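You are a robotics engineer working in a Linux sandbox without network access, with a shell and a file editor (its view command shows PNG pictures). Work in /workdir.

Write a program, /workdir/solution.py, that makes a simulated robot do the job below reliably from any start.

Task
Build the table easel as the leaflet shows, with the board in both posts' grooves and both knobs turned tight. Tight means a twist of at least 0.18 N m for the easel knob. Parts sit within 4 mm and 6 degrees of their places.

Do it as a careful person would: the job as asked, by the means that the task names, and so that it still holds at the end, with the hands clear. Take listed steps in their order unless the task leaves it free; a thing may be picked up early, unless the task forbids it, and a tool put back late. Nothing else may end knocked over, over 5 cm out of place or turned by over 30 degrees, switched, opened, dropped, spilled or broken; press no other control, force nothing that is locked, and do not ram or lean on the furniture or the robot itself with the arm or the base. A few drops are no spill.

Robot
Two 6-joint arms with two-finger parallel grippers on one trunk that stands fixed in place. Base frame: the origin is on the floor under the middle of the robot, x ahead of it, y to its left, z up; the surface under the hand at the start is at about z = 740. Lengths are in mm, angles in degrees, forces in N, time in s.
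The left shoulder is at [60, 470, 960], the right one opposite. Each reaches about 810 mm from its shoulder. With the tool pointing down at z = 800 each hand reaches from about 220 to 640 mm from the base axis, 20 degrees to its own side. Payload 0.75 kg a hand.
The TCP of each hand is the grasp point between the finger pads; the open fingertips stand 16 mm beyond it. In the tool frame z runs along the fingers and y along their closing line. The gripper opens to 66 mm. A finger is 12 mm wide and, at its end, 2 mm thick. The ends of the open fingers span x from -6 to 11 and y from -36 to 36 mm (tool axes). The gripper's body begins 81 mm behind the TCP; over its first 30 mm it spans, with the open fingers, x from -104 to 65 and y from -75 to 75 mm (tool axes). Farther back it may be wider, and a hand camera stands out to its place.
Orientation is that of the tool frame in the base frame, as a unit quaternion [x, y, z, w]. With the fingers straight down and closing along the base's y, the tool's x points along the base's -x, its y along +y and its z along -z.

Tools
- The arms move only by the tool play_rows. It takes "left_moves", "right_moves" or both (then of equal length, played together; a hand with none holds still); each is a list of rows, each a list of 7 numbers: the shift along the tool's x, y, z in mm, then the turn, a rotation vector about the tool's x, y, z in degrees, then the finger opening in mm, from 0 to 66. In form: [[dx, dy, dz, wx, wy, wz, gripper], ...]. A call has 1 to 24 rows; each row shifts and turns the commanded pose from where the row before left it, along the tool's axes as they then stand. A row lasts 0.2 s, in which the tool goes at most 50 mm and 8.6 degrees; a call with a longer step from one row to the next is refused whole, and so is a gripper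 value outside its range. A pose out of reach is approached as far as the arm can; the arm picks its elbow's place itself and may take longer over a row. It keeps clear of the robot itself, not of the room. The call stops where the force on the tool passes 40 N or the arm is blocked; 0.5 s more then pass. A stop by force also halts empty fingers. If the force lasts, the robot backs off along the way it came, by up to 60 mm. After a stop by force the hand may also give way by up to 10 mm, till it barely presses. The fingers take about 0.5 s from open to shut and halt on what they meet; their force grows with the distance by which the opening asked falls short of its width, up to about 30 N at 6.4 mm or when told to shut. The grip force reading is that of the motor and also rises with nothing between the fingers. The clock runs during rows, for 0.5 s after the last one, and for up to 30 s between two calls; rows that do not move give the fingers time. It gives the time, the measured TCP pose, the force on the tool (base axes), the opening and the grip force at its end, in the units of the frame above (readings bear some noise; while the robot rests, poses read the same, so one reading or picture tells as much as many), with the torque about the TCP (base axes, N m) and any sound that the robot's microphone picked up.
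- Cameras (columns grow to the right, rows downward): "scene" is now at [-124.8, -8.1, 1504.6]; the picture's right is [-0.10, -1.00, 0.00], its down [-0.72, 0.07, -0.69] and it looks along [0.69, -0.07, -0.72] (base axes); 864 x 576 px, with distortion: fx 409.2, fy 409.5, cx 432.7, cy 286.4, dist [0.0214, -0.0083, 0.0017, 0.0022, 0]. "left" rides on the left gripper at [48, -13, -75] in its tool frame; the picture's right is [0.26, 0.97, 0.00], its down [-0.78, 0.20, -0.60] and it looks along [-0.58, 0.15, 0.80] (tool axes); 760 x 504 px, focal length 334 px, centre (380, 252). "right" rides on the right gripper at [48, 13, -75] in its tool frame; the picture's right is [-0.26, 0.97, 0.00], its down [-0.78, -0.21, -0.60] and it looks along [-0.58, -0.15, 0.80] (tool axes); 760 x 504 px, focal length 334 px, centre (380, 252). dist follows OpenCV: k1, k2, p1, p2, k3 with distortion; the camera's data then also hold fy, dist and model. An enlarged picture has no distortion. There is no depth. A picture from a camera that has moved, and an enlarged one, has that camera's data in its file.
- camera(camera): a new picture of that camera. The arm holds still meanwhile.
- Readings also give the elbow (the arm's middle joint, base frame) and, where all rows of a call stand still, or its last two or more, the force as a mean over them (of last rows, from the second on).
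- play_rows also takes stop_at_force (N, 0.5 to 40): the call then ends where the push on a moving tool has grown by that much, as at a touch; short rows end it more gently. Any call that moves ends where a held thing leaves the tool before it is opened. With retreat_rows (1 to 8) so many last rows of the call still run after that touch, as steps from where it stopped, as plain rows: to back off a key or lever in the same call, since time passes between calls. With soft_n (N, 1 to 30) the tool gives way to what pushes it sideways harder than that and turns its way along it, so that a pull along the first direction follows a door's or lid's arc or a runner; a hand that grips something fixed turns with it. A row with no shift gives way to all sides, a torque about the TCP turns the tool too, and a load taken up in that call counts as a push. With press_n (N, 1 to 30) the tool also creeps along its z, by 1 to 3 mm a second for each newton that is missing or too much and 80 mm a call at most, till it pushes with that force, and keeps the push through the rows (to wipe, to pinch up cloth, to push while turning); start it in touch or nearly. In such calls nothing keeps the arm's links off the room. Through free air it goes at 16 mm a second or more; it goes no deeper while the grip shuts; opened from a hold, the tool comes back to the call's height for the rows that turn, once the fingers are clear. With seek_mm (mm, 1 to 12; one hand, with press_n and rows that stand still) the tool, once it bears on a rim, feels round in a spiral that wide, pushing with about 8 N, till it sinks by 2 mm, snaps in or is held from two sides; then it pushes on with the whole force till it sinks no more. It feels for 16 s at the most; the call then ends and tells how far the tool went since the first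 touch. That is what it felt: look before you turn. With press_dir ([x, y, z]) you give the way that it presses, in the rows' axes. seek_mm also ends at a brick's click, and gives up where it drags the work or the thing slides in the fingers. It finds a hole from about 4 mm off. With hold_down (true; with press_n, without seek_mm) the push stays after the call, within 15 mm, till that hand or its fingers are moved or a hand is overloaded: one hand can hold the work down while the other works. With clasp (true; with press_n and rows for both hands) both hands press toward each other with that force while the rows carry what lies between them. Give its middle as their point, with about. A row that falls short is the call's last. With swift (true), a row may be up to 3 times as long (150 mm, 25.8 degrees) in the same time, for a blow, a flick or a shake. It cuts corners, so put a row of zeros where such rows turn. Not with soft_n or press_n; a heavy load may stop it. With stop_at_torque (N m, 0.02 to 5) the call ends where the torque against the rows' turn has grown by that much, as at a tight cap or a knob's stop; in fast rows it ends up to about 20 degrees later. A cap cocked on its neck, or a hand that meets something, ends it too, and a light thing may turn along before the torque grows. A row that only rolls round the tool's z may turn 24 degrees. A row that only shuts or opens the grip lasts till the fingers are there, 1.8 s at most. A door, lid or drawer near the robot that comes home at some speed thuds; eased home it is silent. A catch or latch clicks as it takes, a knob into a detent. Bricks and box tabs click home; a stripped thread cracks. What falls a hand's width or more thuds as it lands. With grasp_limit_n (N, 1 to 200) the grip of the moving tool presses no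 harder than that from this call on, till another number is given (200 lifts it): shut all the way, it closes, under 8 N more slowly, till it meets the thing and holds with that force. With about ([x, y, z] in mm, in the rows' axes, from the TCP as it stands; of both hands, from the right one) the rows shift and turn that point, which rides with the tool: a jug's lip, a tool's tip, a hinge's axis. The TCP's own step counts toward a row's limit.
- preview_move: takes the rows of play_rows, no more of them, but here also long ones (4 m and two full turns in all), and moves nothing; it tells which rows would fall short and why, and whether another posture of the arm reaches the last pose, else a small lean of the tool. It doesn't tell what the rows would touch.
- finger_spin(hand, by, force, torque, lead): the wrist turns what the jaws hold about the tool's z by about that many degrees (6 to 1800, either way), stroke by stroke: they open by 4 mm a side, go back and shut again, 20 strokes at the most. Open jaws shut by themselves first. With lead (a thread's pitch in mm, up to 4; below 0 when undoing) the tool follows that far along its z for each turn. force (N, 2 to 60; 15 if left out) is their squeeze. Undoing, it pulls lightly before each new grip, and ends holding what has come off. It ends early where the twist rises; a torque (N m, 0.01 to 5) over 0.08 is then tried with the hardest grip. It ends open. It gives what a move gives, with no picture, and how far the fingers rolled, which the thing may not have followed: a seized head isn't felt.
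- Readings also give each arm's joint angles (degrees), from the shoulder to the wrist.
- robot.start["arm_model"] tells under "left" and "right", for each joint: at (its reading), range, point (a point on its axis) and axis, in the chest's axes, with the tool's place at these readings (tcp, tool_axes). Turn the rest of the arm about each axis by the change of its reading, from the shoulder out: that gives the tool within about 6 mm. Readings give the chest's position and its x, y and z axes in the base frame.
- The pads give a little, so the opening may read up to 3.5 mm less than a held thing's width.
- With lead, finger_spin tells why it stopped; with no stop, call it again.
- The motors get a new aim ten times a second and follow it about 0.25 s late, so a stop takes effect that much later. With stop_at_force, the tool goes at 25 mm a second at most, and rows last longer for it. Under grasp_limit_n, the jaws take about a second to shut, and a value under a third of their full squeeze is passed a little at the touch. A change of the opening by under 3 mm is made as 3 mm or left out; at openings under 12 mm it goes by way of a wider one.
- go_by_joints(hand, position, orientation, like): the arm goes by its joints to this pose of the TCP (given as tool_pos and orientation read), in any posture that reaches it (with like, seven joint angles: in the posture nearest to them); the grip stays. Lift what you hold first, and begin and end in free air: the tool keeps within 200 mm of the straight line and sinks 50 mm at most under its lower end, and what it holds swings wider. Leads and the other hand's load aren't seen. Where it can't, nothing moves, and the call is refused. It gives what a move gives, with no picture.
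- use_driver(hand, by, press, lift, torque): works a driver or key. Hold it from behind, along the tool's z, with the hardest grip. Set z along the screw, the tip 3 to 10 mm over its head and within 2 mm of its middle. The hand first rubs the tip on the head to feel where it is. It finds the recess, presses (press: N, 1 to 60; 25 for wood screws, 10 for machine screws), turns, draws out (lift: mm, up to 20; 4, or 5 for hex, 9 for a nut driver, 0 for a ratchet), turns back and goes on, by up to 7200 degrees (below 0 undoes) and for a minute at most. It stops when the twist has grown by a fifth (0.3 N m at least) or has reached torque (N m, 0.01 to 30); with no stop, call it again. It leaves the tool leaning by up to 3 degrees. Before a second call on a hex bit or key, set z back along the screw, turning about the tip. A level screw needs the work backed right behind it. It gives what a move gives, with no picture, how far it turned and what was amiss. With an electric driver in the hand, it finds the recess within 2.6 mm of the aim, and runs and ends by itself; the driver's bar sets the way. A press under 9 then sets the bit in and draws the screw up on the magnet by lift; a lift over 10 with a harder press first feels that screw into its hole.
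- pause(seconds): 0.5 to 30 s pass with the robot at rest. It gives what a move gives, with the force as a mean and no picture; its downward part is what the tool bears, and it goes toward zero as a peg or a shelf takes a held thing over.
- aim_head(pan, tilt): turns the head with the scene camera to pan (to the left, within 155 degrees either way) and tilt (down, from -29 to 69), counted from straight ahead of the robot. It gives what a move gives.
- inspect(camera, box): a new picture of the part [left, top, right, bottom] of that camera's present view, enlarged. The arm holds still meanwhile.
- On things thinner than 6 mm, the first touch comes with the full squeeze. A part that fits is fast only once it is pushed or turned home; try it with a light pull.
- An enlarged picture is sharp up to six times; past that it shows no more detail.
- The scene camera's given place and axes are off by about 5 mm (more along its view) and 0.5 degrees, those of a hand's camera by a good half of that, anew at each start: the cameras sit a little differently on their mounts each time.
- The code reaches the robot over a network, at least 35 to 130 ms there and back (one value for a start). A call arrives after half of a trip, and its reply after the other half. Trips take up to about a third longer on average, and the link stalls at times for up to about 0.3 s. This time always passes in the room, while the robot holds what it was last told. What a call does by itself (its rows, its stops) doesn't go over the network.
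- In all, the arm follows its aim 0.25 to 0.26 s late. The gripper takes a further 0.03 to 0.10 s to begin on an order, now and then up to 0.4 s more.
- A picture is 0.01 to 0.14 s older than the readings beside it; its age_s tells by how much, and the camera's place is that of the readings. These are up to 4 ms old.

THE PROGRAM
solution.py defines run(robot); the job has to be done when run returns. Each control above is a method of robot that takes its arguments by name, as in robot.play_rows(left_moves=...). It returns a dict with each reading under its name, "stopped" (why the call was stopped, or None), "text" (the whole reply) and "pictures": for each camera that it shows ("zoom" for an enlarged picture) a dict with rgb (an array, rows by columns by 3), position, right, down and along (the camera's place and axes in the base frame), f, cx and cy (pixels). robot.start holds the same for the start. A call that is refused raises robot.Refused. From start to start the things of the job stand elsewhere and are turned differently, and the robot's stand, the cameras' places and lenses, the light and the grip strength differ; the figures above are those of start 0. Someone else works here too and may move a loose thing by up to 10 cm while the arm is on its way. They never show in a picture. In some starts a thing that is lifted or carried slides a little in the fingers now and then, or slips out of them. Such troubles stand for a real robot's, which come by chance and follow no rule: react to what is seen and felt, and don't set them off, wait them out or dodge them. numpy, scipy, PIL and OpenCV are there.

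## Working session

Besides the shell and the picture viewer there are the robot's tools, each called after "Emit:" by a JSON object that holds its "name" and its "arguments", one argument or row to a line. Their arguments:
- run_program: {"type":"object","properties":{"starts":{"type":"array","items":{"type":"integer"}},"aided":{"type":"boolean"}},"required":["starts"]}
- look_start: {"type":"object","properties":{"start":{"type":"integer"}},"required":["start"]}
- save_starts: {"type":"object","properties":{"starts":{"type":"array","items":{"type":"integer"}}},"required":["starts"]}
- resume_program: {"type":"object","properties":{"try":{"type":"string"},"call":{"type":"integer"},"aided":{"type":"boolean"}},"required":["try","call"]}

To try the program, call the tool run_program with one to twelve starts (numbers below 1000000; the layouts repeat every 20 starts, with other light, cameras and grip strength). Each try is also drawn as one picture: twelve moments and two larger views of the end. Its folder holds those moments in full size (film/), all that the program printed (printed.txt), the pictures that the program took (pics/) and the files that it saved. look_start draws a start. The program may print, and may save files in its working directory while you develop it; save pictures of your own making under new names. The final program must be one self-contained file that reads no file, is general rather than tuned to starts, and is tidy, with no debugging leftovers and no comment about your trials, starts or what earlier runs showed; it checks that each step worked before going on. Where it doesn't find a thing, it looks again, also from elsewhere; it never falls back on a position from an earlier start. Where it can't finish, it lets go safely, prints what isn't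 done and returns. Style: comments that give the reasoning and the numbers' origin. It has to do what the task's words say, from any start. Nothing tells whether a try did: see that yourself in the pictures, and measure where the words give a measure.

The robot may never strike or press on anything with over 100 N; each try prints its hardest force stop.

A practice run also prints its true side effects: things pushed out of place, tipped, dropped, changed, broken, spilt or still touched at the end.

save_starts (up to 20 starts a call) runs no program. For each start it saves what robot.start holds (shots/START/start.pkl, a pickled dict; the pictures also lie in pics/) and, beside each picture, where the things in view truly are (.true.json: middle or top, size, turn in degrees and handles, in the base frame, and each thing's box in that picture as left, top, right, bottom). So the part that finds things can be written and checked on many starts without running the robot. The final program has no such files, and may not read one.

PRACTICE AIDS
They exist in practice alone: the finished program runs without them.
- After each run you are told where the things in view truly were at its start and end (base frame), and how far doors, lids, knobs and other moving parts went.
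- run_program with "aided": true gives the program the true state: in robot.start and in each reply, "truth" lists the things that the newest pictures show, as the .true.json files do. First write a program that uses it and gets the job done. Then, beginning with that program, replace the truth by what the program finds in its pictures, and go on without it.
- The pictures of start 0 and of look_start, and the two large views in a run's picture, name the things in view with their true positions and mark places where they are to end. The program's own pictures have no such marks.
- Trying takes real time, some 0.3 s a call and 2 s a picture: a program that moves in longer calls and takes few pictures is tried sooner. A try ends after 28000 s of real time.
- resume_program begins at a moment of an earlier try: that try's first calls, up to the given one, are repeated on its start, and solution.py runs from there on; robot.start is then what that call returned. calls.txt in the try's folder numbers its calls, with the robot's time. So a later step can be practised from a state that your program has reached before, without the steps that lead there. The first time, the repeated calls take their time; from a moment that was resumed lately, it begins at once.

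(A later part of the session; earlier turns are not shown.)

```bash
cd /workdir; cat src/40_kinematics.py src/50_arm.py
```

```text
# ---------------------------------------------------------------------------
# The arms' kinematics. Link lengths and ranges are those of robot.start["arm_model"].
# Joints: waist, shoulder, elbow, forearm roll, wrist pitch, wrist roll. The left arm's
# readings mirror the right one's; here both are counted as the right arm's.
# ---------------------------------------------------------------------------

SIDE = dict(left=1, right=-1)
UPPER_ARM = np.array([59.55, 0, 300])
FOREARM, WRIST_TO_TCP = 300.0, 199.8
JOINT_LOW = np.array([-175, -104, 2, -175, -105, -175])
JOINT_HIGH = np.array([175, 70, 178, 175, 126, 175])
JOINT_AXES = np.array([Z, Y, Y, X, Y, X])
FLANGE = frame(X, -Z, (WRIST_TO_TCP, 0, 0))


def shoulder(side):
    return np.array([60.0, 470.0 * side, 960.0])


def links(side, q):
    """The frames just after each joint, and the tool's."""
    steps = (shift(*shoulder(side)), np.eye(4), shift(*UPPER_ARM) @ turn(Y, -90), np.eye(4), shift(FOREARM), np.eye(4))
    frames, t = [], np.eye(4)
    for step, axis, angle in zip(steps, JOINT_AXES, q):
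        t = t @ step @ turn(axis, angle)
        frames.append(t)
    return frames + [t @ FLANGE]


def forward(side, q):
    return links(side, q)[-1]


def jacobian(side, q):
    """The tool's shift and turn, in the room's axes, for a degree of each joint."""
    frames = np.array(links(side, q))
    axes = np.einsum("jab,jb->ja", frames[:6, :3, :3], JOINT_AXES)
    return np.c_[np.radians(np.cross(axes, frames[6, :3, 3] - frames[:6, :3, 3])), axes].T


def postures(side, tool, margin=0.0):
    """The joint angles, elbow up, that give this pose and keep `margin` degrees from the stops."""
    wrist = apply(tool, [0, 0, -WRIST_TO_TCP]) - shoulder(side)
    out, span, upper = np.hypot(*wrist[:2]), np.linalg.norm(wrist), np.linalg.norm(UPPER_ARM)
    if not 60 < span < upper + FOREARM - 1e-3:
        return []
    rise = np.degrees(np.arctan2(wrist[2], out) + np.arccos((upper ** 2 + span ** 2 - FOREARM ** 2) / (2 * upper * span)))
    bend = np.degrees(np.arccos((span ** 2 - upper ** 2 - FOREARM ** 2) / (2 * upper * FOREARM)))
    crank = np.degrees(np.arctan2(UPPER_ARM[0], UPPER_ARM[2]))
    arm = [heading(wrist), 90 - rise - crank, bend + crank]
    r = (turn(Z, arm[0]) @ turn(Y, arm[1] + arm[2] - 90))[:3, :3].T @ tool[:3, :3] @ FLANGE[:3, :3].T
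    found = []
    for s in (1, -1):
        q = np.r_[arm, np.degrees([np.arctan2(s * r[1, 0], -s * r[2, 0]), s * np.arccos(np.clip(r[0, 0], -1, 1)),
                                   np.arctan2(s * r[0, 1], s * r[0, 2])])]
        if np.all((q > JOINT_LOW + margin) & (q < JOINT_HIGH - margin)):
            found.append(q)
    return found


def nearest_posture(side, tool, near, margin=0.0):
    return min(postures(side, tool, margin), key=lambda q: np.abs(q - near).sum(), default=None)


# ---------------------------------------------------------------------------
# An arm: where it truly is, and how to bring it somewhere in spite of sag and friction.
# ---------------------------------------------------------------------------

class Trouble(Exception):
    """A step went wrong; the hands can be freed and the step tried anew."""


class Arm:
    """`q` holds the joint readings, `tool` is the body at the tool's true pose.

    The two differ by `errors`: six joint offsets, the shift and turn of the shoulder, a shift of the TCP,
    and a leftover that holds only near the present posture. Each look improves them (a Kalman filter)."""
    # The readings are said to be some mm and 2 to 6 degrees off; nearly all of that sits in the wrist.
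    SPREAD = np.r_[0.8, 0.8, 0.8, 3, 3, 3, 6, 6, 4, 0.4, 0.4, 0.5, 1, 1, 1, 0.7, 0.7, 0.7, 0.18, 0.18, 0.18]
    # Link masses (kg) at their centres, for arms of this build: (joint before the link, mass, centre).
    MASSES = ((1, 0.8, (30, 0, 200)), (2, 0.32, (110, 0, 0)), (3, 0.4, (270, 0, 0)), (4, 0.12, (30, 0, 0)),
              (5, 0.65, (110, 0, 15)))
    SOFTNESS = np.array([0, 0.14, 0.15, 0.7, 0.45, 0])       # degrees of sag for each N m of weight
    FRICTION = np.array([0.26, 0.72, 0.48, 0.16, 0.1, 0.3])  # degrees by which a moving joint trails its aim
    SCATTER = np.array([0.04, 0.05, 0.05, 0.2, 0.15, 0.25])  # degrees by which it misses even so
    LEARNING = np.array([0.4, 0.4, 0.35, 0.12, 0.12, 0.12])  # the wrist's misses are mostly chance

    def __init__(self, robot, hand):
        self.robot, self.hand, self.side = robot, hand, SIDE[hand]
        self.mirror = np.array([-self.side, 1, 1, -self.side, 1, -self.side])
        self.errors, self.covariance = np.zeros(len(self.SPREAD)), np.diag(self.SPREAD ** 2)
        self.trails = np.array([-self.FRICTION, self.FRICTION])      # going down and going up
        self.tool = Body("tool", palm_shape(self.side))
        self.camera = Body("camera", parent=self.tool)
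        self.fingers = [Body("finger", finger_shape(s), parent=self.tool) for s in (-1, 1)]
        self.limbs = [Body("upper arm", UPPER_ARM_SHAPE), Body("forearm", FOREARM_SHAPE)]
        self.bodies = [self.tool, *self.fingers, *self.limbs]
        self.q = self.aim = self.held = self.grasp = None
        self.read(robot.start)
        self.grip = self.opening

    # -- where it is

    def read(self, reply):
        self.opening = reply[self.hand + "_grip_width"]
        for finger, s in zip(self.fingers, (-1, 1)):
            finger.local = shift(0, s * self.opening / 2, 0)
        # Joints and pose are both rounded; together they give the joints more finely.
        joints = np.array(reply[self.hand + "_joint angles"])[[0, 1, 3, 4, 5, 6]] * self.mirror
        reading = pose(Rotation.from_quat(reply[self.hand + "_orientation"]).as_matrix(), reply[self.hand + "_tool_pos"])
        system = np.r_[jacobian(self.side, joints), 0.7 * np.eye(6)]
        miss = np.r_[difference(reading, forward(self.side, joints)), np.zeros(6)]
        q = joints + np.linalg.lstsq(system, miss, rcond=None)[0]
        if self.q is not None:
            kept = np.ones(len(self.SPREAD))
            kept[-6:] = np.exp(-np.abs(q - self.q).max() / 40)       # the leftover fades over some 40 degrees
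            self.errors = self.errors * kept
            self.covariance = self.covariance * np.outer(kept, kept) + np.diag((1 - kept ** 2) * self.SPREAD ** 2)
        self.q = q
        self.update_bodies()

    def update_bodies(self):
        self.tool.local = self.model(self.q)
        for limb, where in zip(self.limbs, self.limb_poses(self.q)):
            limb.local = where

    def model(self, q, errors=None):
        e = self.errors if errors is None else errors
        tool = twist(e[6:12], shoulder(self.side)) @ forward(self.side, q + e[:6]) @ shift(*e[12:15])
        return twist(e[15:], tool[:3, 3]) @ tool

    def limb_poses(self, q):
        frames = links(self.side, q + self.errors[:6])
        return frames[1], frames[3]

    def postures(self, tool, margin=0.0):
        """The joint readings at which the tool truly has this pose."""
        e = self.errors
        plain = inverse(twist(e[6:12], shoulder(self.side))) @ twist(-e[15:], tool[:3, 3]) @ tool @ shift(*-e[12:15])
        found = [q - e[:6] for q in postures(self.side, plain)]
        return [q for q in found if np.all((q > JOINT_LOW + margin) & (q < JOINT_HIGH - margin))]

    def posture(self, tool, near, margin=0.0):
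        """The same, in the posture that `near` has, or None."""
        q = min(self.postures(tool, margin), key=lambda q: np.abs(q - near).sum(), default=None)
        return q if q is not None and np.abs(q - near).max() < 70 else None

    def before_look(self):
        self.covariance[-6:, -6:] += 0.06 * np.diag(self.SPREAD[-6:] ** 2)
        self.gradient = np.array([difference(self.model(self.q, self.errors + step), self.tool.local) / 0.01
                                  for step in 0.01 * np.eye(len(self.errors))]).T
        self.tool.doubt = self.gradient @ self.covariance @ self.gradient.T

    def learn(self, fit):
        gain = self.covariance @ self.gradient.T @ np.linalg.inv(self.tool.doubt)
        self.errors = self.errors + gain @ fit.moved(self.tool)
        self.covariance = self.covariance - gain @ (self.tool.doubt - fit.doubt(self.tool)) @ gain.T
        self.errors[15:] += difference(self.tool.local, self.model(self.q))      # what the linear step missed
        self.update_bodies()

    # -- how it moves

    def sag(self, q):
        frames = links(self.side, q)
        torque = np.zeros(6)
        for j, (f, axis) in enumerate(zip(frames, JOINT_AXES)):
            for k, mass, centre in self.MASSES:
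                if k >= j:
                    torque[j] += np.cross(apply(frames[k], centre) - f[:3, 3], -9.81e-3 * mass * Z) @ f[:3, :3] @ axis
        return self.SOFTNESS * torque

    def aim_for(self, q, going=0.0):
        """The aim that brings the joints to q as they go this way, or that keeps them there."""
        share = np.clip(going / 0.06, -0.5, 0.5) + 0.5
        return q - self.sag(q) + share * self.trails[1] + (1 - share) * self.trails[0]

    def aims_along(self, path):
        """Each joint's aim leads it by its friction."""
        going = np.diff(path, axis=0)
        return [self.aim_for(q, way) for q, way in zip(path, [going[0], *going])]

    def jump(self, q, halvings=3):
        """Goes by the joints. The robot refuses wide swings, so those are made in halves."""
        aim = self.aim_for(q, q - self.q)
        tool = forward(self.side, aim)
        try:
            reply = self.robot.go_by_joints(hand=self.hand, position=tool[:3, 3].tolist(),
                                            orientation=Rotation.from_matrix(tool[:3, :3]).as_quat().tolist(),
                                            like=np.insert(q * self.mirror, 2, 0).tolist())
        except self.robot.Refused as refusal:
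            if not halvings:
                raise Trouble(f"the {self.hand} arm can't go there: {refusal}")
            self.jump((self.q + q) / 2, halvings - 1)
            return self.jump(q, halvings - 1)
        self.aim = aim
        self.take(reply)

    def take(self, reply):
        self.read(reply)
        if reply["stopped"]:
            self.aim = None
            raise Trouble(f"the {self.hand} arm was stopped: {reply['stopped']}")

    def rows(self, aims):
        """Rows are steps from the commanded pose, which is unknown after a stop till a jump sets it anew."""
        if self.aim is None:
            self.jump(self.q)
        tools = [forward(self.side, aim) for aim in (self.aim, *aims)]
        self.aim = aims[-1]
        steps = [inverse(a) @ b for a, b in zip(tools, tools[1:])]
        return [[*step[:3, 3].tolist(), *rotvec(step).tolist(), float(self.grip)] for step in steps]

    def play(self, aims):
        rows = self.rows(aims)
        for start in range(0, len(rows), 24):
            try:
                self.take(self.robot.play_rows(**{self.hand + "_moves": rows[start:start + 24]}))
            except self.robot.Refused as refusal:
                self.aim = None
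                raise Trouble(f"the {self.hand} arm can't move so: {refusal}")

    def trace(self, tools, near, margin=1.0):
        """The postures, one following from the other, for a run of poses; None if one is out of reach."""
        path = [near]
        for tool in tools:
            path.append(self.posture(tool, path[-1], margin))
            if path[-1] is None:
                return None
        return path[1:]

    def move(self, *tools, point=(0, 0, 0), pace=6.0, free=True):
        """Takes the tool's `point` in straight lines through its places in `tools`, by `pace` mm a row.
        At the end the aims fall back, so that the joints rest unstrained and don't creep."""
        steps = [self.tool.pose]
        for tool in tools:
            distance, angle = gap(tool, steps[-1], point)
            count = int(max(distance / pace, 3 * angle / pace)) + 1
            steps += [blend(steps[-1], tool, k / count, point) for k in range(1, count + 1)]
        path = self.trace(steps, self.q)
        if path is None:
            raise Trouble(f"the {self.hand} arm doesn't reach along its way")
        aims = self.aims_along(path)
        self.play(aims[len(path) == 2:] + [aims[-1]] * 2 + [self.aim_for(path[-1])] * 2)
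        if free:
            self.learn_friction(path[-1], path[-1] - path[-2])

    def learn_friction(self, wanted, going):
        """Only a move in free air tells how large the friction is."""
        miss = np.clip(wanted - self.q, -0.5, 0.5) * self.LEARNING * (np.abs(going) > 0.03)
        self.trails += miss * np.where([going < 0, going > 0], 1.0, 0.3)
        half = np.clip((self.trails[1] - self.trails[0]) / 2, 0.5 * self.FRICTION, 1.8 * self.FRICTION)
        self.trails = self.trails.mean(0) + np.array([-half, half])

    def nudge(self, tool, points, free=True):
        """A move of a few mm that brings the tool's `points` to their places in `tool`. Each joint that moves
        adds its own scatter, so only those are used that do more good than harm; the others keep their aims."""
        here, speeds = self.tool.pose, jacobian(self.side, self.q + self.errors[:6])
        weights = np.array([1, 1, 0.5]) / np.sqrt(len(points))      # height matters less; a degree counts as 0.7 mm
        system = np.vstack([(speeds[:3].T + np.cross(np.radians(speeds[3:].T), here[:3, :3] @ p)).T * weights[:, None]
                            for p in points] + [0.7 * speeds[3:]])
        miss = np.r_[((apply(tool, points) - apply(here, points)) * weights).ravel(), 0.7 * difference(tool, here)[3:]]
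        choices = []
        for used in np.array(list(itertools.product((0, 1), repeat=6)))[1:]:
            step = np.linalg.lstsq(system * used, miss, rcond=None)[0] * used
            choices.append((np.sum((system @ step - miss) ** 2) + np.sum((system * used * self.SCATTER) ** 2), step))
        step = min(choices, key=lambda choice: choice[0])[1]
        path = np.linspace(self.q, self.q + step, int(np.linalg.norm(miss) / 1.5) + 2)
        aims = self.aims_along(path)[len(path) == 2:]
        aims += [aims[-1]] * 2 + [self.aim_for(path[-1])] * 2
        self.play([aim if self.aim is None else np.where(step == 0, self.aim, aim) for aim in aims])
        note("      nudge", step, "miss", self.q - path[-1])
        if free:
            self.learn_friction(path[-1], step)

    def settle(self, tool, points, tolerance, tries):
        for _ in range(tries):
            miss = (apply(tool, points) - apply(self.tool.pose, points)) * (1, 1, 0.5)
            if np.linalg.norm(miss, axis=1).max() < tolerance and gap(tool, self.tool.pose)[1] < 1.2:
                return
            self.nudge(tool, points)

    def relax(self):
        """Takes the strain out of the joints where they stand."""
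        self.play([self.aim_for(self.q)] * 2)

    def set_grip(self, opening, force=200):
        self.grip = opening
        still = [0, 0, 0, 0, 0, 0, float(opening)]
        self.take(self.robot.play_rows(**{self.hand + "_moves": [still] * 3}, grasp_limit_n=force))
```

```bash
cd /workdir; cat src/60_eyes.py
```

```text
# ---------------------------------------------------------------------------
# What is known of the room, and how it is found and kept up to date.
# ---------------------------------------------------------------------------

KIT = dict(tray=2, base=1, board=1, roll=1, rail=1, post=2, fork=2, cup=2, knob=2)
WORK_AREA = ((180, -700), (720, 700))      # what the hands can reach of the table
FIRM = 0.4      # of a thing that is where it should be, about twice this share of edges is found; of others half


def turns(axis, count, first=np.eye(4)):
    return [turn(axis, 360 * k / count) @ first for k in range(count)]


# The ways each thing can rest, that of the kit as delivered first. Those that share a silhouette
# form a group, listed with the turn after which that silhouette repeats.
RESTS = dict(
    tray=[(180, [np.eye(4)])],
    base=[(180, turns(Z, 2))],
    board=[(180, [turn(X, -90)])],
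    roll=[(180, [turn(Y, 90)])],
    rail=[(180, [np.eye(4)]), (180, [turn(X, 90)])],
    post=[(180, [r for roll in turns(Z, 4) for r in turns(Z, 2, turn(Y, -90) @ roll)]), (90, turns(Z, 4))],
    fork=[(180, turns(Z, 2, turn(X, -90))), (180, turns(Z, 2, turn(Y, 90))), (180, [np.eye(4), turn(X, 180)])],
    cup=[(1, [np.eye(4), turn(X, 180)]), (180, turns(Z, 2, turn(Y, 90)))],
    knob=[(1, [turn(Z, a) @ up for up in (np.eye(4), turn(X, 180)) for a in (0, 20, 40)]), (180, turns(Z, 2, turn(Y, 90)))])


def resting(shape, rotation):
    """The pose with this rotation that has the shape's middle over the origin and its lowest point on z = 0."""
    centred = rotation @ shift(*-shape.middle)
    return shift(0, 0, -apply(centred, shape.corners)[:, 2].min()) @ centred


def middle(body):
    return apply(body.pose, body.shape.middle)


def covers(body, point, margin=0.0):
    """Whether a point lies over a flat, oblong body."""
    local = apply(inverse(body.pose), [*point[:2], TABLE])
    return bool(np.all(np.abs(local[:2]) < body.shape.corners[:, :2].max(0) + margin))


class Room:
    def __init__(self, robot):
        self.robot = robot
        self.arms = [Arm(robot, hand) for hand in SIDE]
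        self.head = Body("head")
        self.things = []

    def all(self, kind):
        return [thing for thing in self.things if thing.name == kind]

    def holder(self, thing):
        return next((arm for arm in self.arms if arm.held is thing), None)

    def bodies(self):
        return self.things + [body for arm in self.arms for body in arm.bodies]

    # -- pictures

    def fit_camera(self, arm):
        """The hand's camera sits some mm off its stated place; the fingers in its picture tell by how much."""
        picture = self.robot.camera(camera=arm.hand)["pictures"][arm.hand]
        arm.balance = white_balance(picture["rgb"])
        arm.camera.local = inverse(forward(arm.side, arm.q)) @ stated_pose(picture)
        arm.camera.allow(2.5, 0.3)
        Fit([View(picture, arm.camera)], arm.fingers, [arm.camera])

    def hand_view(self, arm):
        return View(self.robot.camera(camera=arm.hand)["pictures"][arm.hand], arm.camera, balance=arm.balance)

    def face_table(self):
        self.robot.aim_head(pan=0, tilt=52)         # from 750 mm above the table and 550 mm short of its middle
        picture = self.robot.camera(camera="scene")["pictures"]["scene"]
        self.whole = View(picture, self.head, stated_pose(picture))
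        left, top, right, bottom = self.box(cuboid(*zip(*WORK_AREA), [TABLE]), 0)
        self.balance = white_balance(picture["rgb"][top:bottom, left:right])

    def box(self, points, margin):
        """The part of the scene camera's picture round these points, in its shape and enlarged six times at most."""
        pixels, depth = self.whole.project(points)
        size = self.whole.size
        spare = margin * self.whole.focal[0] / depth.mean()
        extent = size * np.clip(((np.ptp(pixels, axis=0) + 2 * spare) / size).max(), 1 / 6, 1)
        corner = np.clip((pixels.min(0) + pixels.max(0) - extent) / 2, 0, size - extent)
        return [int(v) for v in (*corner, *(corner + extent))]

    def scene_view(self, points, margin=30):
        picture = self.robot.inspect(camera="scene", box=self.box(points, margin))["pictures"]["zoom"]
        return View(picture, self.head, stated_pose(picture), self.balance)

    def wide_view(self):
        return self.scene_view(cuboid(*zip(*WORK_AREA), [TABLE]), 0)

    # -- following what is known

    def fit(self, views, arms=()):
        """Fits all parts, and the hands that took pictures, to these views."""
        fingers = [finger for arm in arms for finger in arm.fingers]
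        return Fit(views, self.parts() + fingers, self.parts() + [arm.tool for arm in arms], self.bodies())

    def look(self, arms, spots=(), wanted=()):
        """Takes a picture from each of these hands and an enlarged one round each group of points, and learns
        from them where things are and how the arms are off. The `wanted` things have to show where expected."""
        views = [self.hand_view(arm) for arm in arms] + [self.scene_view(points) for points in spots]
        for arm in arms:
            arm.before_look()
        fit = self.fit(views, arms)
        astray = [thing for thing in wanted if fit.firmness(thing) < FIRM]
        if astray:
            trace_fit(fit, "astray")
            fit.undo()
            for thing in astray:
                self.refind(thing, views)
            fit = self.fit(views, arms)
        trace_fit(fit)
        for thing in astray:
            if fit.firmness(thing) < FIRM:
                fit.undo()
                raise Trouble(f"the {thing.name} isn't where it was expected")
        for arm in arms:
            arm.learn(fit)
        for thing in self.things:
            if fit.lengths([thing])[0] > 40:
                thing.doubt = thing.play

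    def refind(self, thing, views):
        """Tries poses round the expected one: a held part slides and swings between the pads, a loose one
        shifts on its floor, and one that was let go over its place drops into it."""
        expected, holder = thing.local, self.holder(thing)
        if holder:
            down = -holder.tool.pose[2, :3] * (1, 0, 1)
            guesses = [shift(*down * slide) @ turn(Y, swing, PINCH) @ expected
                       for slide in (-5, 0, 6, 12) for swing in (0, -7, 7, -15, 15, -25, 25)]
            doubt = variances((3, 0.5, 3), (1.5, 4, 1.5))
        else:
            guesses = [shift(x, y) @ expected for x, y in itertools.product((0, -9, 9), repeat=2)] + thing.guesses
            doubt = variances((4, 4, 2), (2, 2, 4))
        results = []
        for guess in guesses:
            thing.local, thing.doubt = guess, doubt
            fit = Fit(views, [thing], [thing], self.bodies())
            results.append((fit.score(thing), thing.local, fit.firmness(thing) * (fit.lengths([thing])[0] > 20)))
        _, best, firmness = max(results, key=lambda result: result[0])
        note("   refind", thing.name, round(firmness, 2), difference(best, expected, thing.pivot))
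        thing.local = best if firmness >= FIRM else expected
        thing.loosen(1, 1)
        return firmness >= FIRM

    def review(self):
        """With the arms out of the way: what isn't where it was thought to be is looked for anew."""
        wide = self.wide_view()
        trays = self.all("tray")
        Fit([wide], trays, trays, self.bodies())
        fit = self.fit([wide])
        trace_fit(fit)
        doubtful = [part for part in self.parts() if fit.firmness(part) < 1.3 * FIRM]
        fit.undo()      # the wide picture is too coarse to improve on the closer ones
        for part in doubtful:
            if not self.refind(part, [self.scene_view(apply(part.pose, part.shape.corners))]):
                self.forget(part)
        self.complete(wide, self.scene_view)

    def forget(self, part):
        note("   lost", part.name, middle(part))
        for thing in self.things:
            if thing.parent is part:
                thing.attach(None)
        self.things.remove(part)

    def missing(self):
        return [kind for kind, count in KIT.items() for _ in range(count - len(self.all(kind)))]

    def complete(self, wide, close_up):
        return [self.search(kind, wide, close_up) for kind in self.missing()]

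    # -- finding things

    def floor(self, kind, point):
        """The height that a thing rests at there. The board's ribs are 12 mm high, the roll's cradle 2 mm."""
        if kind not in ("tray", "base"):
            if any(covers(base, point) for base in self.all("base")):
                return BASE_TOP
            if any(covers(tray, point) for tray in self.all("tray")):
                return TRAY_FLOOR + dict(board=12, roll=2).get(kind, 0)
        return TABLE

    def area(self):
        """The trays stand a little in from the table's near edge; its wooden front lies nearer than they."""
        if len(self.all("tray")) < 2:
            return WORK_AREA
        return (self.near_edge() - 12, WORK_AREA[0][1]), WORK_AREA[1]

    def near_edge(self):
        return min(apply(tray.pose, tray.shape.corners)[:, 0].min() for tray in self.all("tray"))

    def parts(self):
        return [thing for thing in self.things if thing.name != "tray"]

    def lay(self, thing):
        """A loose thing may shift and turn in the plane."""
        thing.attach(None)
        thing.allow((0.7, 0.7, 0.25), (0.1, 0.1, 0.5 if thing.name != "knob" else 3), thing.shape.middle)

    def search(self, kind, wide, close_up):
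        """Looks for one more thing of this kind in the view `wide`; `close_up` gives a view of some points."""
        shape, eye = SHAPES[kind], wide.pose[:3, 3]
        for period, rotations in RESTS[kind]:
            rest = resting(shape, rotations[0])
            usual = TABLE if kind in ("tray", "base") else TRAY_FLOOR + 12 * (kind == "board")
            lift = apply(rest, shape.middle)[2]
            results = []
            for _, x, y, angle in sightings(wide, shape, rest, usual, period, self.area(), self.things)[:6]:
                ray = np.array([x, y, usual + lift]) - eye
                spot = eye + ray * (BASE_TOP + lift - eye[2]) / ray[2]
                floor = self.floor(kind, spot if self.floor(kind, spot) == BASE_TOP else (x, y))
                spot = eye + ray * (floor + lift - eye[2]) / ray[2]
                place = shift(*spot[:2], floor) @ turn(Z, angle)
                view = close_up(apply(place @ rest, shape.corners))
                results.append(max((self.test(kind, place @ resting(shape, r), view) for r in rotations), key=lambda r: r[0]))
                note("   cand", kind, np.round([_, x, y, angle], 2), np.round(results[-1][:2], 2))
                if results[-1][1] > 0.7:
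                    break
            score, support, thing, view = max(results, key=lambda r: r[1], default=(0, 0, None, None))
            if support > (0.35 if kind == 'tray' else 0.5):
                self.lay(thing)
                self.things.append(thing)
                return view
        return None

    def test(self, kind, where, view):
        """How well a thing fits near this pose: its score, and the share of its edges that is found."""
        thing = Body(kind, SHAPES[kind], where)
        thing.allow((6, 6, 0), (0, 0, 12 if kind == "knob" else 5), thing.shape.middle)
        fit = Fit([view], [thing], [thing], self.bodies())
        found, expected = fit.lengths([thing])
        return fit.score(thing), found / max(expected, thing.shape.radius * 3), thing, view

    def take_stock(self):
        """Finds the kit. Things of known size on a level table also show how the head's camera is off."""
        wide = self.wide_view()
        views = [view for view in self.complete(wide, self.scene_view) if view]
        self.head.allow((5, 5, 7), 0.5, wide.pose[:3, 3])
        for things, free in ((self.parts(), [self.head]), (self.all("tray"), [])):
            for thing in things:
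                thing.doubt = variances((8, 8, 0), (0, 0, 3))
            fit = Fit(views, things, things + free, self.bodies())
            trace_fit(fit)
        for thing in self.things:
            thing.doubt = thing.play
```

```bash
cd /workdir; cat src/70_plan.py
```

```text
# ---------------------------------------------------------------------------
# Planning: room to move, ways between postures, and the choice of hand and grasp.
# ---------------------------------------------------------------------------

STANDOFF = 40.0     # from here the fingers go straight in
HOVER = 14.0        # a part is first held this far over the rim that it is to enter
TIGHT = 1.0         # the least clearance that a plan may have
DRAG_OPENING = 20.0     # the fingers then just fill a recess of the base
# The table, and the robot's own platform, which ends 115 mm ahead of the shoulders.
FURNITURE = Body("furniture", block_shape(cuboid((150, 900), (-900, 900), (TABLE - 60, TABLE)),
                                          cuboid((-300, 175), (-620, 620), (TABLE, 836))))
WALL_SHAPE = block_shape(cuboid((0, 300), (-700, 700), (TABLE, TABLE + 290)))


def clearance(movers, obstacles, enough=30.0):
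    """The least distance between two lists of (shape, pose), or `enough` if that is less."""
    least = enough
    for shape, where in movers:
        centre = apply(where, shape.middle)
        for other, there in obstacles:
            if np.linalg.norm(centre - apply(there, other.middle)) > shape.radius + other.radius + least:
                continue
            relative = inverse(there) @ where
            for a, b, t in ((shape, other, relative), (other, shape, inverse(relative))):
                points, near = apply(t, a.skin), apply(t, a.middle)
                for solid in b.solids:
                    if solid.distance(near) < a.radius + least:
                        least = min(least, solid.distance(points).min())
    return least


def placed(bodies):
    return [(body.shape, body.pose) for body in bodies]


def hand_at(arm, tool, opening):
    return [(arm.tool.shape, tool)] + [(f.shape, tool @ shift(0, s * opening / 2)) for f, s in zip(arm.fingers, (-1, 1))]


def limbs_at(arm, q):
    return [(limb.shape, where) for limb, where in zip(arm.limbs, arm.limb_poses(q))]


def strain(q):
    """What speaks against a posture: a straight elbow or wrist, where small moves take large turns,
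    and joints near their stops."""
    to_stop = np.minimum(q - JOINT_LOW, JOINT_HIGH - q).min()
    return 12 * ramp(q[2], 50, 20) ** 2 + 14 * ramp(abs(q[4]), 28, 6) ** 2 + 6 * ramp(to_stop, 20, 3) + abs(q[3]) / 45


def pinches(kind):
    """Where a part may be gripped: (point, closing axis, width, what speaks against it), in its own axes."""
    if kind == "fork":
        return ([((0, 0, z), X, 34, abs(z - 46) / 5) for z in (38, 46, 54)]
                + [((0, 0, z), Y, 12, 1 + abs(z - 42) / 5) for z in (34, 42)])
    if kind == "post":      # near the middle its weight twists it least; the top is for a hand from above
        return [((0, 0, z), axis, 22, (z - 95) / 25 + against)
                for z in (100, 115, 130, 145, 160) for axis, against in ((Y, 0), (X, 1))]
    if kind == "rail":
        return [((x, 0, 0), axis, width, abs(x) / 6) for x in (-15, 0, 15) for axis, width in ((Y, 24), (Z, 12))]
    if kind == "roll":
        return [((0, 0, z), t[:3, 0], 42, abs(z) / 4) for z in (-12, 0, 12) for t in turns(Z, 24)[:12]]
    if kind == "cup":
        return [((0, 0, z), t[:3, 0], 44, abs(z - 38) / 8) for z in (38, 44) for t in turns(Z, 16)[:8]]
    if kind == "knob":      # the pads lie on two lobes each
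        return [((0, 0, 13), t[:3, 1], 30, 0) for t in turns(Z, 6)[:3]]


class Grasp:
    """The tool's pose in a part's frame, with the fingers closing along `axis` on `point`."""

    def __init__(self, point, axis, approach, width, cost=0.0, spare=14):
        self.local = frame(approach, np.cross(axis, approach), point) @ shift(*-PINCH)
        self.point, self.axis, self.width, self.cost = np.array(point, float), axis, width, cost
        self.opening = min(width + spare, 66)

    def approach(self, where):
        """The tool's poses from the standoff to the grasp on a part at this pose."""
        return [where @ self.local @ shift(0, 0, -STANDOFF * share) for share in (1, 0.5, 0)]


class Scoop(Grasp):
    """The board lies on ribs, and the hand is too wide to take it level. So the lower finger is slid under a
    long edge and lifts it, with the other edge on the floor, till the board slopes as the fingers do."""
    BITE = 17.0       # of the board between the fingers: at a slope of 42 degrees that fills the gap under it
    PITCH = 42.0      # any flatter, and the gripper's body meets the tray's rim

    def __init__(self, edge, offset, skew, side):
        point = (offset, 0, edge * (BOARD_HEIGHT / 2 - self.BITE + FINGER_TIP - PINCH[2]))
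        inward = turn(Y, skew)[:3, :3] @ (-edge * Z)
        super().__init__(point, side * Y, inward, 4, abs(offset) / 12 + abs(skew) / 10, spare=26)
        self.edge = edge
        self.slope = np.degrees(np.arcsin(np.sin(np.radians(self.PITCH)) / np.cos(np.radians(skew))))

    def tipped(self, where, slope):
        """The board's pose with its far edge on the floor, 14 mm below its middle."""
        out = where[:3, 2] * self.edge
        return shift(0, 0, -12) @ turn(np.cross(out, Z), slope, where[:3, 3] - out * BOARD_HEIGHT / 2) @ where

    def approach(self, where):
        """Down to the floor before the edge, in under it, and up along the edge's arc."""
        last = self.tipped(where, self.slope) @ self.local
        lower = -np.sign(last[2, 1])
        pad = np.array([PINCH[0], lower * self.opening / 2, FINGER_TIP - self.BITE])
        rim = apply(self.local, pad * (1, 0, 1))
        across = np.cross(last[:3, 2], Z)
        level = frame(last[:3, 2], across * np.sign(across @ last[:3, 0]))
        first = shift(*apply(where, rim) + 0.5 * Z) @ level @ shift(*-pad)
        before = shift(*-22 * unit(last[:3, 2] * (1, 1, 0))) @ first
        tools = [shift(0, 0, STANDOFF) @ before, before, first]
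        # The closing fingers lift the edge by half the opening, which adds 5 degrees.
        for share in np.linspace(0, 1, 7)[1:]:
            spot = apply(self.tipped(where, 5 + share * (self.slope - 10)), rim)
            tools.append(shift(*spot) @ pose(blend(level, last, share)[:3, :3]) @ shift(*-pad))
        return tools


def grasps(kind, where):
    """The grasps with the fingers closing about level, and not from below, on a part at this pose.
    On a thin part they are raised till the fingertips keep 1.5 mm off the floor."""
    if kind == "board":
        return [Scoop(*choice) for choice in
                itertools.product((-1, 1), range(-30, 31, 15), range(-32, 33, 8), (-1, 1))]
    found = []
    up = where[2, :3]
    floor = (SHAPES[kind].corners @ up).min()
    for point, axis, width, cost in pinches(kind):
        if abs(axis @ up) < 0.14:
            steepest = -unit(up - axis * (axis @ up))
            for tilt, side in itertools.product(range(-90, 91, 5 if kind == "fork" else 10), (-1, 1)):
                approach = turn(axis, tilt)[:3, :3] @ steepest
                below = (FINGER_TIP - PINCH[2]) * np.cos(np.radians(tilt)) + 5 * abs(np.sin(np.radians(tilt)))
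                lift = max(0, floor + 1.5 + below - up @ point)
                found.append(Grasp(point + lift * up, side * axis, approach, width, cost + lift / 3 + abs(tilt) / 40,
                                   12 if kind == "fork" else 14))
    return found


def knob_grasps(where):
    """From straight above with the tool's own axis on the knob's, so that the wrist can spin it."""
    return [Grasp((*(t[:2, 0] * PINCH[0]), 15), -t[:3, 1], -Z, 30) for t in turns(Z, 6)] if where[2, 2] > 0.9 else []


class Goal:
    """A place for a part: its pose in `parent`, how far it slides in from above, the points that go in first,
    the turns that leave it the same, and the goals `under` it. `part` is what has been put there."""

    def __init__(self, title, kind, parent, local, depth, tips=((0, 0, 0),), alike=(np.eye(4),), under=()):
        self.title, self.kind, self.parent, self.local = title, kind, parent, local
        self.depth, self.alike, self.under = depth, alike, under
        self.tips = np.array(tips, float)
        self.part = None

    def supports(self):
        return [goal.part for goal in self.under] or [self.parent]

    def poses(self):
        place = self.parent.pose @ self.local
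        return [place @ same for same in self.alike]

    def nearest(self, where):
        """The pose here that is most like `where`; a round part keeps its spin."""
        end = max(self.poses(), key=lambda end: np.sum(end[:3, :3] * where[:3, :3]))
        return end @ turn(Z, rotvec(inverse(end) @ where)[2]) if self.kind in ("roll", "cup", "knob") else end

    def marks(self):
        """Where the tips belong."""
        return apply(self.parent.pose @ self.local, self.tips)

    def tips_of(self, where):
        """Where they are on a part at this pose."""
        return apply(where @ inverse(self.nearest(where)), self.marks())

    def miss(self, where):
        return self.tips_of(where) - self.marks()


Plan = namedtuple("Plan", "cost arm part grasp start goal end arrival")


class Planner:
    def __init__(self, room):
        self.room = room

    def obstacles(self, arm, without=()):
        """Beyond the trays stands the leaflet, 265 mm high; a wall there keeps the hands off it."""
        far = max(apply(tray.pose, tray.shape.corners)[:, 0].max() for tray in self.room.all("tray"))
        wall = (WALL_SHAPE, shift(far + 15))
        others = [body for other in self.room.arms if other is not arm for body in other.bodies]
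        return [wall] + placed(body for body in self.room.things + others + [FURNITURE] if body not in without)

    def way(self, arm, goal):
        """Postures through which the arm gets to `goal` by its joints. Where it can't go straight, it is
        raised at the shoulder or folded at the elbow on the way; failing that, detours are drawn by lot.
        The way keeps 22 mm from everything, but near its ends only as much as they have."""
        obstacles = self.obstacles(arm, [arm.held])

        def room_at(q):
            tool = arm.model(q)
            load = [(arm.held.shape, tool @ arm.held.local)] if arm.held else []
            return clearance(hand_at(arm, tool, arm.opening) + limbs_at(arm, q) + load, obstacles, 22)

        ends = [(arm.tool.pose, room_at(arm.q)), (arm.model(goal), room_at(goal))]
        known = {}

        def free(a, b, slack):
            count = int(np.abs(b - a) @ (10, 10, 8, 5, 6, 3) / 22) + 2     # mm that the hand goes for a degree
            for share in sorted(np.arange(1, count + 1) / count, key=lambda s: abs(s - 0.5)):
                q = a + (b - a) * share
                needed = min([22] + [room - 1.5 + 0.25 * max(0, gap(arm.model(q), tool)[0] - slack) for tool, room in ends])
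                if q.tobytes() not in known:
                    known[q.tobytes()] = room_at(q) if np.all((q > JOINT_LOW) & (q < JOINT_HIGH)) else -np.inf
                if known[q.tobytes()] < needed:
                    return False
            return True

        def escapes(q):
            """Straight up, and straight back along the fingers and then up."""
            tool = arm.model(q)
            runs = [[shift(0, 0, 70) @ tool], [shift(0, 0, 15) @ tool @ shift(0, 0, -60)]]
            return [[]] + [run for run in (arm.trace(run, q) for run in runs) if run]

        lifts = [size * np.array(way) for size in (7, 14, 24, 36) for way in ((0, -1, 0, 0, 1, 0), (0, -1.3, 0.8, 0, 0.5, 0))]
        lot = np.random.default_rng(0)
        detours = []
        for out, back in itertools.product(escapes(arm.q), escapes(goal)):
            a, b = [arm.q, *out][-1], [goal, *back][-1]
            middles = [[]] + [vias for lift in lifts for vias in ([a + lift], [b + lift], [a + lift, b + lift])]
            middles += [[a + u, (a + b) / 2 + lifts[-1] + lot.normal(0, (15, 10, 15, 30, 25, 30)), b + v]
                        for u, v in lot.choice(lifts, (8, 2))]
            detours += [[arm.q, *out, *vias, *back, goal] for vias in middles]
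        detours.sort(key=lambda path: np.abs(np.diff(path, axis=0)).sum() + 25 * len(path))
        for slack, path in itertools.product((25, 120), detours):
            if all(free(a, b, slack) for a, b in zip(path, path[1:])):
                return path[1:]
        raise Trouble(f"no free way for the {arm.hand} arm")

    def reach(self, arm, tools):
        """The least strain with which the arm goes through these poses, and its posture at the first."""
        best = (np.inf, None)
        for q in arm.postures(tools[0], 4):
            path = arm.trace(tools, q, 4)
            if path and np.abs(np.diff(path, axis=0)).max() < 45:
                best = min(best, (max(map(strain, path)), q), key=lambda b: b[0])
        return best

    def room_for(self, arm, q, tools, opening, obstacles):
        """Clearance of the hand on a run of poses. The fingertips are well known and may come nearer."""
        least = np.inf
        for tool, q in zip(tools, arm.trace(tools, q)):
            hand = hand_at(arm, tool, opening)
            least = min(least, clearance(hand[:1] + limbs_at(arm, q), obstacles, 14) - 4, clearance(hand[1:], obstacles, 8) + 2)
            if least < TIGHT:
                break
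        return least

    def unseen(self, arm, tool, points):
        """The share of these points that lie outside the picture of the hand's camera."""
        x, y, z = apply(inverse(tool @ arm.camera.local), points).T
        return np.mean((np.abs(x) > 1.05 * z) | (np.abs(y) > 0.7 * z))

    def setting(self, tool, goal):
        """The tool's poses from over the goal down to it and back off it."""
        return [shift(0, 0, goal.depth + HOVER) @ tool, shift(0, 0, goal.depth / 2) @ tool, tool,
                tool @ shift(0, 0, -STANDOFF / 2), tool @ shift(0, 0, -STANDOFF)]

    def transfer(self, part, start, rise, goal, options=None):
        """The best plan to take a part from the pose `start`, out of which it has to rise so far, to a goal.
        If it is in a hand already, only its pose at the goal is left to choose."""
        plans = []
        holder = self.room.holder(part)

        def taking(grasp):
            tools = grasp.approach(start)
            return tools + [shift(0, 0, rise) @ tools[-1]]

        for arm in [holder] if holder else self.room.arms:
            tried = {}      # on a round part many grasps and turns come to the same pose of the hand
            for grasp in [arm.grasp] if holder else grasps(part.name, start) if options is None else options:
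                cost, q = (0, arm.q) if holder else self.reach(arm, taking(grasp))
                for end in goal.poses() if q is not None else ():
                    tool = end @ grasp.local
                    if tool[2, 2] < 0.1 + 0.3 * bool(holder):
                        key = (tool.round(1) + 0).tobytes()
                        if key not in tried:
                            more, there = self.reach(arm, self.setting(tool, goal))
                            tried[key] = more + 4 * self.unseen(arm, tool, goal.marks()), there
                        more, there = tried[key]
                        if there is not None:
                            plans.append(Plan(grasp.cost + cost + more, arm, part, grasp, q, goal, end, there))
        best, known = None, {}
        for plan in sorted(plans, key=lambda plan: plan.cost):
            if best and plan.cost >= best.cost:
                break
            arm, grasp = plan.arm, plan.grasp
            obstacles = self.obstacles(arm, [part])
            if (arm, grasp) not in known:
                own = clearance(hand_at(arm, grasp.local, grasp.opening), [(part.shape, np.eye(4))])
                known[arm, grasp] = np.inf if holder else (own > 2.5) * self.room_for(
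                    arm, plan.start, taking(grasp), grasp.opening, obstacles)
            least = known[arm, grasp]
            if least > TIGHT:
                tools = self.setting(plan.end @ grasp.local, goal)
                least = min(least, self.room_for(arm, plan.arrival, tools, grasp.opening, obstacles))
            plan = plan._replace(cost=plan.cost + 6 * ramp(least, 8, TIGHT) ** 2)
            if least > TIGHT and (best is None or plan.cost < best.cost):
                best = plan
        return best

    def drag(self, base, path):
        """For each arm its postures with the fingertips in one of the cups' recesses while the base goes
        along `path`, after one 40 mm above. The hands lean outward as far as reach and room ask."""
        pairs = []
        for sides in ((-1, 1), (1, -1)):
            choices = []
            for arm, side in zip(self.room.arms, sides):
                spots = np.array([apply(where, (side * CUP_X, CUP_Y, -12)) for where in path])
                obstacles = self.obstacles(arm, [base])
                options = []
                for lean, roll in itertools.product((0, 0.2), range(-150, 151, 50)):
                    tools = []
                    for spot in (spots[0] + STANDOFF * Z, *spots, spots[-1] + STANDOFF * Z):
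                        out = (spot - shoulder(arm.side)) * (1, 1, 0)
                        # The wrist is kept within 555 mm of the shoulder, where the elbow is still well bent.
                        sine = np.clip((np.linalg.norm(out) - 555) / (WRIST_TO_TCP + FINGER_TIP), lean, 0.7)
                        hand = frame(unit(out) * sine - Z * np.sqrt(1 - sine ** 2), -out, spot) @ turn(Z, roll)
                        tools.append(hand @ shift(-PINCH[0], 0, -FINGER_TIP))
                    cost, q = self.reach(arm, tools)
                    if q is not None and self.room_for(arm, q, tools, DRAG_OPENING, obstacles) > 6:
                        options.append((cost + 5 * lean + abs(np.sin(np.radians(roll))), tools, arm.trace(tools, q)))
                choices.append(options)
            pairs += itertools.product(*choices)
        best = (np.inf, None)
        for pair in sorted(pairs, key=lambda pair: pair[0][0] + pair[1][0]):
            cost, least = pair[0][0] + pair[1][0], 30
            for k in range(0, len(path) + 2, 2):
                if least > 8 and cost + (30 - least) / 4 < best[0]:
                    least = clearance(*(hand_at(arm, tools[k], DRAG_OPENING) + limbs_at(arm, postures[k])
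                                        for arm, (_, tools, postures) in zip(self.room.arms, pair)), least)
            if least > 8 and cost + (30 - least) / 4 < best[0]:
                best = (cost + (30 - least) / 4, [option[1:] for option in pair])
                note("drag", round(cost, 1), round(least), [option[2][0].round() for option in pair])
        if best[1]:
            return best[1]
        raise Trouble("the hands can't both reach the base")
```

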